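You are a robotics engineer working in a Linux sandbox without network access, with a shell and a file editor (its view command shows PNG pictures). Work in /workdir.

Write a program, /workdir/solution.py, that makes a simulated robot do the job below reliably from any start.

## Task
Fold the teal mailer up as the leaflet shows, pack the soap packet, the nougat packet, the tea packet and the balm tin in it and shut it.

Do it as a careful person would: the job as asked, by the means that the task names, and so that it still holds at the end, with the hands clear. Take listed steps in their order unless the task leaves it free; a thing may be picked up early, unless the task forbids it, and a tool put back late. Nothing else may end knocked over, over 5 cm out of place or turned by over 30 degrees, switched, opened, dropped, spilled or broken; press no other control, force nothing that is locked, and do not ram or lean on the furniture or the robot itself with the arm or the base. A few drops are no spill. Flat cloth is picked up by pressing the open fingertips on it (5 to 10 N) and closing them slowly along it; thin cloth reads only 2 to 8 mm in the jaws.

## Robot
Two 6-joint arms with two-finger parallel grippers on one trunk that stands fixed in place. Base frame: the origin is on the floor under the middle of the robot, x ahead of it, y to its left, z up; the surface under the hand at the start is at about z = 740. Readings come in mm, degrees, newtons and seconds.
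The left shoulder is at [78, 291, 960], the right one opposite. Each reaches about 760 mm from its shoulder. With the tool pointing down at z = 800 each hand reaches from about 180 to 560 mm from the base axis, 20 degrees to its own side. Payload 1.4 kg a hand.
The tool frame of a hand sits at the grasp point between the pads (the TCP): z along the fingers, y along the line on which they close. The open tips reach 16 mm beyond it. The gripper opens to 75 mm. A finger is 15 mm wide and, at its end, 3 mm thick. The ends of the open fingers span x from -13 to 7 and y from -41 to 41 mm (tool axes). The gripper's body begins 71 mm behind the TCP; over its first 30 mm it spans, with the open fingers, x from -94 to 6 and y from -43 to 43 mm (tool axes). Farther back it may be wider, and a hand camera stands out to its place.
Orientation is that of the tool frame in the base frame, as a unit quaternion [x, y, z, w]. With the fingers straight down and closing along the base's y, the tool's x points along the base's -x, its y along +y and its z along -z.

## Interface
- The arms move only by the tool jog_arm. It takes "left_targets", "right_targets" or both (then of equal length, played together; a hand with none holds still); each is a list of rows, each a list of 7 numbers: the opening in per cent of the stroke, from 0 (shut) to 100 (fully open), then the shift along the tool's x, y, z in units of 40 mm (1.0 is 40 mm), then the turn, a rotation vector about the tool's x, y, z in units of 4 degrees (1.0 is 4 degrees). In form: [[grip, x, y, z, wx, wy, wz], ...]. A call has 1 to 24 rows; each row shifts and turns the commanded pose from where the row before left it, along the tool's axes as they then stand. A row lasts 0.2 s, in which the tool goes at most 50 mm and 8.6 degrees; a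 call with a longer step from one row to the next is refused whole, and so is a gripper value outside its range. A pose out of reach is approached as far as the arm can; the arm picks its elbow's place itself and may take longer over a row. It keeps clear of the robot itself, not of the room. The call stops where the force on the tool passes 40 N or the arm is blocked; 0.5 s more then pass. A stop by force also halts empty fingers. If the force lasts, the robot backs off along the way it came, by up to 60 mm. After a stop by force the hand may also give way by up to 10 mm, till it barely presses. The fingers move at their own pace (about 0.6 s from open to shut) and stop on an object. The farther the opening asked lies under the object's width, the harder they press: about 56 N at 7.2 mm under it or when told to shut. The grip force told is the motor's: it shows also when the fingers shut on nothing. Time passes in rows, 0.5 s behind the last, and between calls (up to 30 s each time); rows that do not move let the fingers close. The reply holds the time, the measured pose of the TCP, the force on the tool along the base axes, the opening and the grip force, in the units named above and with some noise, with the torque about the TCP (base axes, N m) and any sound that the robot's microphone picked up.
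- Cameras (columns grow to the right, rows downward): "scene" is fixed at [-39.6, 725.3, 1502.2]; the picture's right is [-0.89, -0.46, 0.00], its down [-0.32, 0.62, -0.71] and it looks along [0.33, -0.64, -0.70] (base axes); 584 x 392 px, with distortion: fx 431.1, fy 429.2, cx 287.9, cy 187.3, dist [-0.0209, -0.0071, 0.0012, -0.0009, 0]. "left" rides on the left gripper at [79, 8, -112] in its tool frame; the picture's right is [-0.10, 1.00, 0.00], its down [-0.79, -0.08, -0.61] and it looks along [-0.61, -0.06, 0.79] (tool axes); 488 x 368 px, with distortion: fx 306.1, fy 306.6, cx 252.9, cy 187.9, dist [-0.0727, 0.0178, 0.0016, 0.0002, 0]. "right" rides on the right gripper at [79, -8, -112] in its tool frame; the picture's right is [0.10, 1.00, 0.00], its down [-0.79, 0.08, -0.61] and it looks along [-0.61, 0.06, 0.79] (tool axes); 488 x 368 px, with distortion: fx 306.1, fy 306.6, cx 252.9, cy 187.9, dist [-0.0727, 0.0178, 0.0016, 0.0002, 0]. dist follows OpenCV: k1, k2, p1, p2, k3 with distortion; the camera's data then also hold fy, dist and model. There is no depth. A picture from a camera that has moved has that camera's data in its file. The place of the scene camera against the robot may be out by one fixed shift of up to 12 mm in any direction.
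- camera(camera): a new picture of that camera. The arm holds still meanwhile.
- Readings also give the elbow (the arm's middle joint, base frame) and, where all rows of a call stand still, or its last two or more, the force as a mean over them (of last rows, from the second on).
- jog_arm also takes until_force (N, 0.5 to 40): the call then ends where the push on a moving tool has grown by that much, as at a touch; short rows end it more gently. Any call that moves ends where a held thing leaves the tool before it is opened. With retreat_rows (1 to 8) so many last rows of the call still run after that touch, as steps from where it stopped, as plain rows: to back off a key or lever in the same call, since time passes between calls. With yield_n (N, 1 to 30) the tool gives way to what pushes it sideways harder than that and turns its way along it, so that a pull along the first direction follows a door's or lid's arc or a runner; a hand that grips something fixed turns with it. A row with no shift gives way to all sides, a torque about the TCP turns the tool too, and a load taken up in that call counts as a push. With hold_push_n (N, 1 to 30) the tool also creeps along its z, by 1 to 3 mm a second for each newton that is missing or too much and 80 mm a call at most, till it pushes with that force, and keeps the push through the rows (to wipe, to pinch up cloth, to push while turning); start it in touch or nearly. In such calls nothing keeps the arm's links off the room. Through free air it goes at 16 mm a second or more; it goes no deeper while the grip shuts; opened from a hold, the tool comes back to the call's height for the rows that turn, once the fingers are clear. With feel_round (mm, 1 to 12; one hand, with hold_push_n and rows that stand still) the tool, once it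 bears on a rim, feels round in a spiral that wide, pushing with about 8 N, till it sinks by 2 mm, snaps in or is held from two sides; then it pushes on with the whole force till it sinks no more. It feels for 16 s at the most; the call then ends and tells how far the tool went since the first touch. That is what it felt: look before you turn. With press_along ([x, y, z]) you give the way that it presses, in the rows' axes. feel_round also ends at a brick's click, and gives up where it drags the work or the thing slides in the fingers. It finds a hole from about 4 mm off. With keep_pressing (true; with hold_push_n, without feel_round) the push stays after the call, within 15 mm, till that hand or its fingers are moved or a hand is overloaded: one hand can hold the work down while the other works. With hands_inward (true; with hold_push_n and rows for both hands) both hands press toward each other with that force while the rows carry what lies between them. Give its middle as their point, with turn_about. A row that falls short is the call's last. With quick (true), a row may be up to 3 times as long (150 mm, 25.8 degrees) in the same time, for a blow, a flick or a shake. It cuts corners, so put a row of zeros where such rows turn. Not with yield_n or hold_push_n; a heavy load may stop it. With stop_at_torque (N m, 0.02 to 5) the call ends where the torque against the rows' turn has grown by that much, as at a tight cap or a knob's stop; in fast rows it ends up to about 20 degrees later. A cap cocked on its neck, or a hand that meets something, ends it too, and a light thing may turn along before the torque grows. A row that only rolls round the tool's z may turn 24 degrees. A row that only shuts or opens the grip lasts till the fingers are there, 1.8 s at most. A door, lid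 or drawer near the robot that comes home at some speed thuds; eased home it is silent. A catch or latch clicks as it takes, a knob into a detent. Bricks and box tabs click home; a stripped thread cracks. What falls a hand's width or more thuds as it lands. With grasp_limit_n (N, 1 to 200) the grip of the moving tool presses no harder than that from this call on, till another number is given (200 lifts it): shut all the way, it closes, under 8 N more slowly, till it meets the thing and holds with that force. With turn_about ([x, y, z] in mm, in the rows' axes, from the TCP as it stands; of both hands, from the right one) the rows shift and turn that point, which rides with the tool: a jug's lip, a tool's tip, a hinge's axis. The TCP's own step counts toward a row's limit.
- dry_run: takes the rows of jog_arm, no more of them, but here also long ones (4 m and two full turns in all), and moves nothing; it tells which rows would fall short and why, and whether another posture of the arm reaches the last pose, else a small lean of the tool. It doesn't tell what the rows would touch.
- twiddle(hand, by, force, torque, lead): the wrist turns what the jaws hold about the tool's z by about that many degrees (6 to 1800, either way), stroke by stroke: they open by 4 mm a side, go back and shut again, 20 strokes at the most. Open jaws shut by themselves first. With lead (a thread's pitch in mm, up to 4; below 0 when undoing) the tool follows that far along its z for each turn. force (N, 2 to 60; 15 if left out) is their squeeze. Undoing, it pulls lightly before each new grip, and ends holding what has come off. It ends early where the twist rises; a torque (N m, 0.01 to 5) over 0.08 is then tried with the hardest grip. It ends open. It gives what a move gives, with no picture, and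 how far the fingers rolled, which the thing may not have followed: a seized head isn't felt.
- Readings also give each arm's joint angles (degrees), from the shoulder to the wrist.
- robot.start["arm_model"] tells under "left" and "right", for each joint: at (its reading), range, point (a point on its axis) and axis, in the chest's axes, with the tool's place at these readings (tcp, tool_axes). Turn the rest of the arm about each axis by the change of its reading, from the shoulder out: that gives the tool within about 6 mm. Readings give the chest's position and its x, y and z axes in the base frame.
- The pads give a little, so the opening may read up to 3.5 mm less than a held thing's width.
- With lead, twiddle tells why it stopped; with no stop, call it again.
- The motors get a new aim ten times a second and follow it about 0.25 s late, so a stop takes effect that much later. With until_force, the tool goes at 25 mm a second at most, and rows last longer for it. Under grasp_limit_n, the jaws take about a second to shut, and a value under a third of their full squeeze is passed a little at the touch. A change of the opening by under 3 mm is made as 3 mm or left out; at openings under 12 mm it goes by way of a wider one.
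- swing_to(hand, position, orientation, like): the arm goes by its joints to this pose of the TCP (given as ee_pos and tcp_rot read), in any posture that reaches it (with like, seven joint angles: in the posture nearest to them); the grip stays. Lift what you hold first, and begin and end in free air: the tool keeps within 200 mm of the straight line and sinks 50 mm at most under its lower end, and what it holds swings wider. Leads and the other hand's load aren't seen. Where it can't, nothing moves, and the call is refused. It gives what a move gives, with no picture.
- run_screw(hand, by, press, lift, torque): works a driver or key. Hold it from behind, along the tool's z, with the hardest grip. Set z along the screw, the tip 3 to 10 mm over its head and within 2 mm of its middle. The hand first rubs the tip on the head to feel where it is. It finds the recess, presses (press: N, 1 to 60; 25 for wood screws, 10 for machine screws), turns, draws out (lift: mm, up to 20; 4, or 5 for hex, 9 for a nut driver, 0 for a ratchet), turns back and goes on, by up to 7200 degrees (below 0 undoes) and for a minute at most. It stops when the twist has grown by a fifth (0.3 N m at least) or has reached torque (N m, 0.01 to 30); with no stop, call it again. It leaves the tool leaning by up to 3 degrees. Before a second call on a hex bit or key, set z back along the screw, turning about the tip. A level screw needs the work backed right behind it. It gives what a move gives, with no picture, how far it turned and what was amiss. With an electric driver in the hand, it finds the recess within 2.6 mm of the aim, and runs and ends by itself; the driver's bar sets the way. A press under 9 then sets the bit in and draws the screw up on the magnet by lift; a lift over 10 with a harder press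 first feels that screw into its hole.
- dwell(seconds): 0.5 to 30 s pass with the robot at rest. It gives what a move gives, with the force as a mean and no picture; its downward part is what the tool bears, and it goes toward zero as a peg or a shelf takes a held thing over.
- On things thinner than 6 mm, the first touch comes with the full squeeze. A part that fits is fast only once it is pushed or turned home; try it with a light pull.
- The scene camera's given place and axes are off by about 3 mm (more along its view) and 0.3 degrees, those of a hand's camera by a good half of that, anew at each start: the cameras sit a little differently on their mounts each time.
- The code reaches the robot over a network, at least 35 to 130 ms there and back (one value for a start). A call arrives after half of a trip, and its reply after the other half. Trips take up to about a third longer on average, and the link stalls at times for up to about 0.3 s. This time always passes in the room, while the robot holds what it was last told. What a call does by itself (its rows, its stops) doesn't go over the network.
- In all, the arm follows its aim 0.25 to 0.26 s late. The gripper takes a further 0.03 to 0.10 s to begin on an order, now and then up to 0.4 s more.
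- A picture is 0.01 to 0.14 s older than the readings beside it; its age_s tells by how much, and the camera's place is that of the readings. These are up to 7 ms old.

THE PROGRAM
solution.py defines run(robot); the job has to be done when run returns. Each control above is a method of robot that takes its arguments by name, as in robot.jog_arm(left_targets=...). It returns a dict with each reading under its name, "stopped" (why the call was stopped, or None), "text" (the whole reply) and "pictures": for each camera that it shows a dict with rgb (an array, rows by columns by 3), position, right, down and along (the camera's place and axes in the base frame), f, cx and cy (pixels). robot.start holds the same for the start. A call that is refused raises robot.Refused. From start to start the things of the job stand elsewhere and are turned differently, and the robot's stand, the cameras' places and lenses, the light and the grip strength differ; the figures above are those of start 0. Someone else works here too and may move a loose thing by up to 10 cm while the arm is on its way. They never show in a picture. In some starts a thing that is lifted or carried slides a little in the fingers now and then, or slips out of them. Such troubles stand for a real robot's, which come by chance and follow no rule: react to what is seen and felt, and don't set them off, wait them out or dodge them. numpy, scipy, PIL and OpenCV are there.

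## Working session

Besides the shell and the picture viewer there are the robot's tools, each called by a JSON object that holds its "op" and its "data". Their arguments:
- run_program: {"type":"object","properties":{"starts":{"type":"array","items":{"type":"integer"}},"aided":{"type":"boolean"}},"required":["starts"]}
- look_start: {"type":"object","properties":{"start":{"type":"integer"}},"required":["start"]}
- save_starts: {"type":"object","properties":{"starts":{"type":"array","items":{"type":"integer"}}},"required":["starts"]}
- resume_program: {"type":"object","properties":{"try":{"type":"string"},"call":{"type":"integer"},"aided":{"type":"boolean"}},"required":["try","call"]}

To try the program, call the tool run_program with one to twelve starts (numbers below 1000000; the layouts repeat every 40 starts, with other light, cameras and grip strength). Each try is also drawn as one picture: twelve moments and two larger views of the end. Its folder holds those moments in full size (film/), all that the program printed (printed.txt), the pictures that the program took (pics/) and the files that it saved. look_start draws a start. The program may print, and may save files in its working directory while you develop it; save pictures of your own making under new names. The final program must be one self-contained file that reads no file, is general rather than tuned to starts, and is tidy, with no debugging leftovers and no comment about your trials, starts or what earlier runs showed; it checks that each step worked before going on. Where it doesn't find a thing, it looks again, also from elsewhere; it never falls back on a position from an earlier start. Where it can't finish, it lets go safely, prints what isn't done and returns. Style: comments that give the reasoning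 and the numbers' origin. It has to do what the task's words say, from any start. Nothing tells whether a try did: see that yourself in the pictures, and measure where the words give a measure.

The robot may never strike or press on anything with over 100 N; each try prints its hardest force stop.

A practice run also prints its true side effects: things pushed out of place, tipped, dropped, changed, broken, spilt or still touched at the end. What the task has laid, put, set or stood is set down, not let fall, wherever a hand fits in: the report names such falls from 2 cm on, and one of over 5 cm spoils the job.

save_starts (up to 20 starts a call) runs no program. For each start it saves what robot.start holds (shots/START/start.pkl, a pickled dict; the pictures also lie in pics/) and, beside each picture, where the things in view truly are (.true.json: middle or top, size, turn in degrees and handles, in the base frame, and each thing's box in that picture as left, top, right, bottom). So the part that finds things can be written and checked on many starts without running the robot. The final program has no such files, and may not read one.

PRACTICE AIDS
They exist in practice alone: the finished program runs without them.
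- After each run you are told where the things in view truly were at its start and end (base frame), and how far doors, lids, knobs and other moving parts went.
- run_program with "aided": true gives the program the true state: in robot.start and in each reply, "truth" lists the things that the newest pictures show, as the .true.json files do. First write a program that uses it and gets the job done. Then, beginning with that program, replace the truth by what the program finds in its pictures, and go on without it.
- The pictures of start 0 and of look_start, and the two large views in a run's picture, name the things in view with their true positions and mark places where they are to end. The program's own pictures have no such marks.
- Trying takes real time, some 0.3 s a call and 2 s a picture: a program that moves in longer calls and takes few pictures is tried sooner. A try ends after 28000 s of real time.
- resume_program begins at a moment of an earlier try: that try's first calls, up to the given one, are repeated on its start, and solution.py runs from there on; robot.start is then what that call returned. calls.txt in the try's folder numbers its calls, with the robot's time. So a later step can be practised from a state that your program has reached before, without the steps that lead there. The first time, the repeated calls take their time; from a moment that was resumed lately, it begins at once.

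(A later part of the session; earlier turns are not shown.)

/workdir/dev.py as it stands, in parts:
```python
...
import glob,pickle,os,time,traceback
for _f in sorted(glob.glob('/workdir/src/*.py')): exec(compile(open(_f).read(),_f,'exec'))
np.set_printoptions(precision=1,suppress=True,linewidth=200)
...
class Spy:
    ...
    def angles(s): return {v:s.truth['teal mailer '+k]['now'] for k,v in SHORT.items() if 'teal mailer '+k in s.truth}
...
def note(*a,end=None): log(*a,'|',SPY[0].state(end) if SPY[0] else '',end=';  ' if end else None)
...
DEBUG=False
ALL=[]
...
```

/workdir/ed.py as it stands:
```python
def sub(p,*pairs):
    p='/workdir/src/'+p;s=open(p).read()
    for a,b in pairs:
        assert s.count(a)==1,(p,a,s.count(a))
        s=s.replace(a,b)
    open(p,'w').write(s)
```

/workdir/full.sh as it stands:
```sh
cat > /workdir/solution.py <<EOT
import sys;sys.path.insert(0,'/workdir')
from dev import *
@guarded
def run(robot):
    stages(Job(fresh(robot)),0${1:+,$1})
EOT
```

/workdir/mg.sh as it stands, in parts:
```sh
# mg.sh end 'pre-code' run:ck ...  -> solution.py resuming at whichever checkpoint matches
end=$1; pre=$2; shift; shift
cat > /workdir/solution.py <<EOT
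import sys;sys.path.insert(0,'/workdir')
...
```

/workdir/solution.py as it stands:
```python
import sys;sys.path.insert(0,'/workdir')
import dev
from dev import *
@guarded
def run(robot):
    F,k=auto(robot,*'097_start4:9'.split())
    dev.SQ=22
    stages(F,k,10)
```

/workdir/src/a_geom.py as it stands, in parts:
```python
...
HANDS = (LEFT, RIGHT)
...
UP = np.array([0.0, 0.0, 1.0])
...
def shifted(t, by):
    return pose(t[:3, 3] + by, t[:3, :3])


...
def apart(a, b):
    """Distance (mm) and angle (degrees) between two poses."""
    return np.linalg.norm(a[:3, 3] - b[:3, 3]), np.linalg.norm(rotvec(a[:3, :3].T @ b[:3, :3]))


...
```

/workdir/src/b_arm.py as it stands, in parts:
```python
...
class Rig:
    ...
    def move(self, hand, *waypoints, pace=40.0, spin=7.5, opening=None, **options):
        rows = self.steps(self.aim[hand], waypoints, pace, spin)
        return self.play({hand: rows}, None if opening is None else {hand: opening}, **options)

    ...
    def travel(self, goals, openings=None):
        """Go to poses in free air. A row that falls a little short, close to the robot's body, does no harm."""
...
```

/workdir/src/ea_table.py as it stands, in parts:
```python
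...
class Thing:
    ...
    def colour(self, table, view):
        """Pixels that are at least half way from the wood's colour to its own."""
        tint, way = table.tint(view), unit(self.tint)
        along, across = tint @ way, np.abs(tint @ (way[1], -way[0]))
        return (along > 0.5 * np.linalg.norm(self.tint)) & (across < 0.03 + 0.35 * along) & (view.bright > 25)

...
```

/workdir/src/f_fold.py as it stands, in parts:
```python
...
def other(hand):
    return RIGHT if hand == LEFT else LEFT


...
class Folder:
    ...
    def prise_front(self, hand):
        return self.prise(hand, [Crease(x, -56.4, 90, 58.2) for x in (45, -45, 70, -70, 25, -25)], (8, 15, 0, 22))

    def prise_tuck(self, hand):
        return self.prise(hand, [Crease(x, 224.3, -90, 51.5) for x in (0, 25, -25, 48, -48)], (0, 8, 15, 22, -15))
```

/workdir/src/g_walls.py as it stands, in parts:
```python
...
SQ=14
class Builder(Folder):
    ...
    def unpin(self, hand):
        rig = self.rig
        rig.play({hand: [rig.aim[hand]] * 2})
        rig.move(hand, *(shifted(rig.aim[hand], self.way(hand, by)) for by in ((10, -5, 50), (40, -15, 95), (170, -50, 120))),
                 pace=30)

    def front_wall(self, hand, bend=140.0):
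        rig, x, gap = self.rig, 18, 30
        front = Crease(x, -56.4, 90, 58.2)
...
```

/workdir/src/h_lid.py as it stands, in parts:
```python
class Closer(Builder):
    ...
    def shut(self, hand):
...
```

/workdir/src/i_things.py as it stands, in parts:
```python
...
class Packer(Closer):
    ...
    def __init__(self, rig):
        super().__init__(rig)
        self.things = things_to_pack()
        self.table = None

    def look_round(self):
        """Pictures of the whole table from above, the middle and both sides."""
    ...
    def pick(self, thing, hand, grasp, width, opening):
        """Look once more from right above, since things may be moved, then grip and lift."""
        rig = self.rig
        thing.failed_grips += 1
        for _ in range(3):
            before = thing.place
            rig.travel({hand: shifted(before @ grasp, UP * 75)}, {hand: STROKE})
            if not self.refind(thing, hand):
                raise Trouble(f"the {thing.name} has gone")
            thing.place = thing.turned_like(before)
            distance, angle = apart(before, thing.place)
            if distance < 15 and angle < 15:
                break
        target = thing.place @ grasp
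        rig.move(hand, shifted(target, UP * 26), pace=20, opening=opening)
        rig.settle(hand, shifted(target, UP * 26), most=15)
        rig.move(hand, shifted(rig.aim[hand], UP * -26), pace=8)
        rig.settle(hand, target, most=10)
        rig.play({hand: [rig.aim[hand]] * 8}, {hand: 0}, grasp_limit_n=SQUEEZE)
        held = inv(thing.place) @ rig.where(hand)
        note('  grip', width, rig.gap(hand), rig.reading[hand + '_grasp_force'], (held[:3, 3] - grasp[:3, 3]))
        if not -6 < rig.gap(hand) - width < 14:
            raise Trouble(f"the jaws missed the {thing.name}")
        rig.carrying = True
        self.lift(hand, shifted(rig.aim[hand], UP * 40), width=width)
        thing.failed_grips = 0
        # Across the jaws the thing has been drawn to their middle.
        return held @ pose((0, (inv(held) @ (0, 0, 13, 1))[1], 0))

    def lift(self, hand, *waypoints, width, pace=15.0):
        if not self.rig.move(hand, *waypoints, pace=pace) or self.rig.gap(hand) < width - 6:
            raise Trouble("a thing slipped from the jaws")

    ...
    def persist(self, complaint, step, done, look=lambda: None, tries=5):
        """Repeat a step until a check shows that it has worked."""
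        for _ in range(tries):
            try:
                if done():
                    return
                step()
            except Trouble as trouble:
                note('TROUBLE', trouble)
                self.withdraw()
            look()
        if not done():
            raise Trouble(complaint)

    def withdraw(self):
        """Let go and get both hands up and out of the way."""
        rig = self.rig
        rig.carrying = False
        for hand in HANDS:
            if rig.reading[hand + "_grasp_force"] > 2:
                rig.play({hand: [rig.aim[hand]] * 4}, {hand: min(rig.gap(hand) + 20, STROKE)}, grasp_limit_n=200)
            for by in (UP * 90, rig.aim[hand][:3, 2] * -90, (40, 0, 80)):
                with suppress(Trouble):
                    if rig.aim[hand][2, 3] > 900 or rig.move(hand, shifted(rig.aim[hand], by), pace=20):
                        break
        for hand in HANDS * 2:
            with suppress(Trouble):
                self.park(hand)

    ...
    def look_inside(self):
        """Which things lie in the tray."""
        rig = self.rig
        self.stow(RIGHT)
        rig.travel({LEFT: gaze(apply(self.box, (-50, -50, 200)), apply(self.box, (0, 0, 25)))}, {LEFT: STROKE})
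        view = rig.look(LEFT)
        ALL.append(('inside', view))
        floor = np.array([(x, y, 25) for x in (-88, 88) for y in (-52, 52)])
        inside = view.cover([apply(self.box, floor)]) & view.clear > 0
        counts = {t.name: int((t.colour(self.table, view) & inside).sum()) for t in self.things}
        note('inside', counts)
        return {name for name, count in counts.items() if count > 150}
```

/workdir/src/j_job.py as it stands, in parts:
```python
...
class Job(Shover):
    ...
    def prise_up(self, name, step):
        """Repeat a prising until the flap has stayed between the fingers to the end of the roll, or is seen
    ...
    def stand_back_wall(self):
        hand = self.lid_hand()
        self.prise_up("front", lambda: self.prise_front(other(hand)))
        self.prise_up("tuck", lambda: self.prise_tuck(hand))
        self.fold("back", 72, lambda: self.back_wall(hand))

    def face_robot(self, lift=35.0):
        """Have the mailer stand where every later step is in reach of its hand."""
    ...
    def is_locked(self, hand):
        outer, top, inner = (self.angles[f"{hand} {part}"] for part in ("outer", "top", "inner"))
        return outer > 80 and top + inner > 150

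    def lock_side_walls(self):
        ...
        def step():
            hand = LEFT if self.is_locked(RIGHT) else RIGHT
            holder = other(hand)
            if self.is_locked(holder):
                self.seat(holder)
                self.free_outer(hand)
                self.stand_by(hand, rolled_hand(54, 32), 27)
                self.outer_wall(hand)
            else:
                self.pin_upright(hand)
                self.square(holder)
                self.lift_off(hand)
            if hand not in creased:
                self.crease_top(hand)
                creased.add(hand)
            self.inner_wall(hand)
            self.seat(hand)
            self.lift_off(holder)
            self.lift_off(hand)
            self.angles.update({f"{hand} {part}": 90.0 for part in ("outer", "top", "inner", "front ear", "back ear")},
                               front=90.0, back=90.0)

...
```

```bash
cd /workdir; python - <<'E'
from ed import sub
sub('g_walls.py',('SQ=14\n',''),('SQ - 2)','20)'),('-SQ)','-22)'))
sub('i_things.py',
('''        counts = {t.name: int((t.colour(self.table, view) & inside).sum()) for t in self.things}
        note('inside', counts)
        return {name for name, count in counts.items() if count > 150}''','''        counts = [int((t.colour(self.table, view) & inside).sum()) for t in self.things]
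        note('inside', counts)
        # From here a square millimetre of a top fills 0.7 pixels; print covers up to 60 % of it.
        return {t.name for t, count in zip(self.things, counts) if count > 0.16 * t.size[0] * t.size[1]}'''),
('''        rig.carrying = True
        self.lift(hand, shifted(rig.aim[hand], UP * 40), width=width)
''','''        rig.carrying, self.source = True, (hand, rig.aim[hand])
        self.lift(hand, shifted(rig.aim[hand], UP * 40), width=width)
'''),
('''        rig = self.rig
        rig.carrying = False
        for hand in HANDS:
''','''        rig = self.rig
        if rig.carrying:
            with suppress(Trouble):
                self.put_back(*self.source)
        rig.carrying = False
        for hand in HANDS:
'''),
('''    def withdraw(self):
''','''    def put_back(self, hand, source):
        """Set a thing that is still in the jaws down where it was picked up."""
        rig = self.rig
        if rig.gap(hand) > 20 and rig.reading[hand + "_grasp_force"] > 2:
            if apart(rig.aim[hand], self.box)[0] < 170:
                rig.move(hand, shifted(rig.aim[hand], UP * (source[2, 3] + 85 - rig.aim[hand][2, 3])), pace=15)
            rig.travel({hand: shifted(source, UP * 40)})
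            rig.move(hand, source, pace=8)

    def withdraw(self):
'''),
('''        self.table = None
''','''        self.table = None
        self.source = None      # the hand that last picked a thing up, and its pose then
'''))
sub('j_job.py',
('''        self.prise_up("front", lambda: self.prise_front(other(hand)))
        self.prise_up("tuck", lambda: self.prise_tuck(hand))
''','''        if self.angles["back"] < 20:
            self.prise_up("front", lambda: self.prise_front(other(hand)))
            self.prise_up("tuck", lambda: self.prise_tuck(hand))
'''),
('''            holder = other(hand)
            if self.is_locked(holder):
''','''            holder = other(hand)
            self.face_robot()
            if self.is_locked(holder):
'''))
open('src/k_run.py','w').write('''def run(robot):
    job = Job(Rig(robot))
    steps = [("find the mailer", job.calibrate),
             ("move the things out of the way", job.clear_table),
             ("lay the blank ready", job.line_up),
             ("measure it again", job.calibrate),
             ("stand the back wall up", job.stand_back_wall),
             ("stand the front wall up", job.stand_front_wall),
             ("fold the ears in", job.fold_ears),
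             ("stand the outer side walls up", job.stand_outer_walls),
             ("lock the inner walls", job.lock_side_walls),
             ("pack the four things", job.pack_all),
             ("fold the lid's wings", job.fold_wings),
             ("shut the lid", job.close_lid)]
    for index, (_, step) in enumerate(steps):
        # Each step looks at what is done already, so it can be begun a second time.
        for _ in range(2):
            try:
                step()
                break
            except Trouble as trouble:
                why = str(trouble)
                job.withdraw()
        else:
            print(f"Stopped because {why}. Not done: {', '.join(what for what, _ in steps[index:])}.")
            return
    print("The mailer is folded, packed and shut.")
''')
E
cat > build.py <<'E'
"""concatenate src/*.py into the self-contained program, without the development hooks"""
import glob,re,sys
out=[]
for f in sorted(glob.glob('/workdir/src/*.py')):
    L=[l for l in open(f).read().rstrip().split('\n') if not re.match(r'\s*(note\(|keep\(|seen\(|ALL\.|if DEBUG|before = self\.box, dict|self\.quality)',l)]
    out.append('\n'.join(L))
s='\n\n\n'.join(out)+'\n'
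s=re.sub(r'except Trouble as trouble:\n(\s+)self\.withdraw',r'except Trouble:\n\1self.withdraw',s)
s=re.sub(r'\n{4,}','\n\n\n',s)
compile(s,'solution.py','exec');open(sys.argv[1] if len(sys.argv)>1 else '/workdir/solution.py','w').write(s);print(len(s.split('\n')),'lines')
E
python build.py /tmp/s.py; python -m pyflakes /tmp/s.py 2>&1 | head; sed -n 1,22p src/a_geom.py; cat src/h_lid.py
```

```text
2179 lines
python3.13: No module named pyflakes
import re
from contextlib import suppress
from itertools import product

import numpy as np
import cv2
from scipy.optimize import least_squares
from scipy.spatial.transform import Rotation

LEFT, RIGHT = "left", "right"
HANDS = (LEFT, RIGHT)
TABLE = 740.0
UP = np.array([0.0, 0.0, 1.0])
CAMERA = np.array([79.0, 0.0, -112.0])      # a hand camera's place in the tool frame


class Trouble(Exception):
    """A step could not be done, or did not hold."""


# ---------------------------------------------------------------- geometry

class Closer(Builder):
    """The steps on the lid, once the tray stands."""

    @staticmethod
    def lid_pose(lid, tuck=0.0, panel="tuck"):
        return panel_poses({"back": 89.0, "lid": lid, "tuck": tuck})[panel]

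    def hold_front(self, hand):
        """Hold the tray by its front wall, where neither the packed things nor the lid are in the way."""
        rig, rot = self.rig, hand_down(180, 40, 180)
        self.stand_by(hand, rot, 36)
        grasp = self.own(hand, (42, -57, 39), rot)
        rig.move(hand, shifted(grasp, self.way(hand, (30, 0, 55))), pace=30)
        rig.move(hand, grasp, pace=10)
        rig.grip(hand, 0)
        rig.play({hand: [grasp] * 4}, pushes={hand: [(0, 0, -f) for f in (4, 8, 12)]})
        note('front', rig.gap(hand), self.tip(hand))

    def let_go(self, hand):
        rig = self.rig
        rig.play({hand: [rig.aim[hand]] * 2})
        rig.grip(hand, 36)
        rig.move(hand, *(shifted(rig.aim[hand], self.way(hand, by)) for by in ((25, 0, 50), (170, -20, 110))), pace=25)

    def bend(self, hand, panel, point, rot, stages, lid=0.0, hold=0.5):
        """Take a flap of the lid by its faces and turn it about its crease through (lid, flap) angles.
        A push would only lean the lid over; a grip that turns puts next to no force on it."""
        rig, back = self.rig, pose((0, 0, -65))

        def place(lean, angle):
            return panel_poses({"back": 89.0, "lid": lid + lean, panel: angle})[panel]

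        upright = place(-lid, 0)
        grasp = inv(upright) @ inv(self.box) @ self.own(hand, apply(upright, (*point, CARD / 2)), rot)
        first, peak, rest = ([self.box @ place(*key) @ grasp for key in np.linspace(a, b, 12)]
                             for a, b in zip(stages[:1] + stages, stages))
        rig.travel({hand: first[0] @ back}, {hand: 70})
        rig.move(hand, first[0], pace=12)
        rig.grip(hand, 0)
        note('gripped', rig.gap(hand))
        rig.move(hand, *peak, spin=4.5)
        rig.robot.dwell(seconds=hold)
        note('bent', self.tip(hand), apply(inv(self.box) @ peak[-1], (0, 0, TIP)))
        rig.move(hand, *rest)
        rig.grip(hand, 24)
        rig.move(hand, rest[-1] @ back, pace=20)
        note('off')

    def wing(self, hand):
        """Folded nearly flat between the jaws, a wing springs back to just over a right angle."""
        rig, rot = self.rig, hand_down(180, 70, 180)

        def go(keys, pace):
            rows, gaps = [], []
            for a, b in zip(keys, keys[1:]):
                count = int(np.ceil(np.abs(np.subtract(b, a)).max() / pace))
                for x, near, far in np.linspace(a, b, count + 1)[1:]:
                    rows.append(self.own(hand, (x, (near + far) / 2, 112), rot))
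                    gaps.append(far - near)
            rig.play({hand: rows + rows[-1:] * 2}, {hand: gaps})
            note('   ', np.round(keys[-1]), self.tip(hand), rig.gap(hand))

        self.stand_by(hand, hand_down(180, 48, 180), 70)
        self.bend(hand, hand + " wing", (87.2 + 29, 114.6 + 60), hand_down(180, 48, 180), [(0, 0), (0, 110), (0, 58)])
        rig.move(hand, self.own(hand, (165, 45, 135), hand_down(180, 60, 180)), self.own(hand, (140, 56, 112), rot),
                 pace=25, opening=58)
        go([(140, 27, 85), (76, 27, 85)], 6)
        go([(76, 27, 85), (70, 28, 63), (38, 28, 61)], 5)
        go([(38, 28, 61), (38, 45, 58), (38, 55, 55)], 3)
        rig.robot.dwell(seconds=6)
        note('flat',rig.gap(hand),rig.reading[hand+'_grasp_force'])
        go([(38, 53, 56), (38, 42, 58), (42, 39, 59), (68, 39, 59), (85, 31, 63), (125, 31, 63)], 6)
        rig.move(hand, self.own(hand, (170, 20, 150), hand_down(180, 55, 180)), pace=25)
        note('off')

    def tuck(self, hand):
        self.bend(hand, "tuck", (48, 224.3 + 22), hand_down(180, 70, 180), [(0, 12), (-9, 94), (0, 56)], hold=20)

    def astride(self, hand, lid, tuck, gap=None, pitch=None):
        """The pose with one fingertip on the lid and one on the tuck, and the opening for it.
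        The farther out the tuck is pushed, the less the lid gives way; but that finger
        has to stay above the front wall."""
        upper = apply(self.lid_pose(lid, panel="lid"), (-15, 224.3 - 22, -2))
        reach = min(41.0, 109.7 * cosd(lid) - 7)
        span = upper - apply(self.lid_pose(lid, tuck), (-15, 224.3 + reach, -1))
        gap = np.linalg.norm(span) if gap is None else gap
        pitch = np.degrees(np.arctan2(span[2], span[1])) if pitch is None else pitch
        return self.own(hand, upper, rx(pitch) @ hand_down(180, 38, 180), -gap / 2), gap

    def hold_rim(self, hand):
        """Press on a side wall's top from outside, where the lid and its wing can pass the finger."""
        rig, rot = self.rig, rolled_hand(42)
        spot = self.own(hand, (91, -8, 63), rot)
        self.stand_by(hand, rot, 0)
        rig.move(hand, self.own(hand, (115, -10, 95), rot), shifted(spot, UP * 10), pace=25)
        rig.settle(hand, shifted(spot, UP * 10), most=8)
        self.press(hand, shifted(rig.aim[hand], UP * -10), 28)
        note('rim', self.tip(hand), rig.force(hand))

    def shut(self, hand):
        rig = self.rig
        self.hold_rim(other(hand))

        def go(*keys):
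            rig.track(hand, [self.astride(hand, *key) for key in keys])

        behind = shifted(self.astride(hand, 0, 0, 0, 15)[0], self.way(hand, (0, 28, 0)))
        self.stand_by(hand, rx(15) @ hand_down(180, 38, 180), 0)
        rig.move(hand, shifted(behind, self.way(hand, (150, -30, 0))), shifted(behind, self.way(hand, (120, 0, 0))), behind, pace=25)
        go((0, 0, 0, 15), (15, 0, 0, 10), (30, 0, 0, 0), (40, 0, 0, -10), (48, 0, 0, -10),
           (48, 60), (48, 72), (48, 84), (48, 95), (49, 105), (50, 115), (56, 115), (62, 114), (68, 112), (73, 110),
           (78, 106))
        self.lift_off(other(hand))
        rows = [self.astride(hand, lid, 0, 45, 6)[0] for lid in np.r_[78:92:2, 91, 91]]
        rig.play({hand: rows}, {hand: 45}, {hand: [(*self.way(hand, (0, -1, -force)), 22 * rig.arms[hand].side)
                                                   for force in (3, 4, 5, 6, 8, 10)]})
        note('pressed', rig.force(hand), self.tip(hand, 22 * rig.arms[hand].side))
        self.rise(hand)
        note('done')
```

```bash
cd /workdir; cp -r src bak/src_105; sh full.sh
```

```text
(no output)
```

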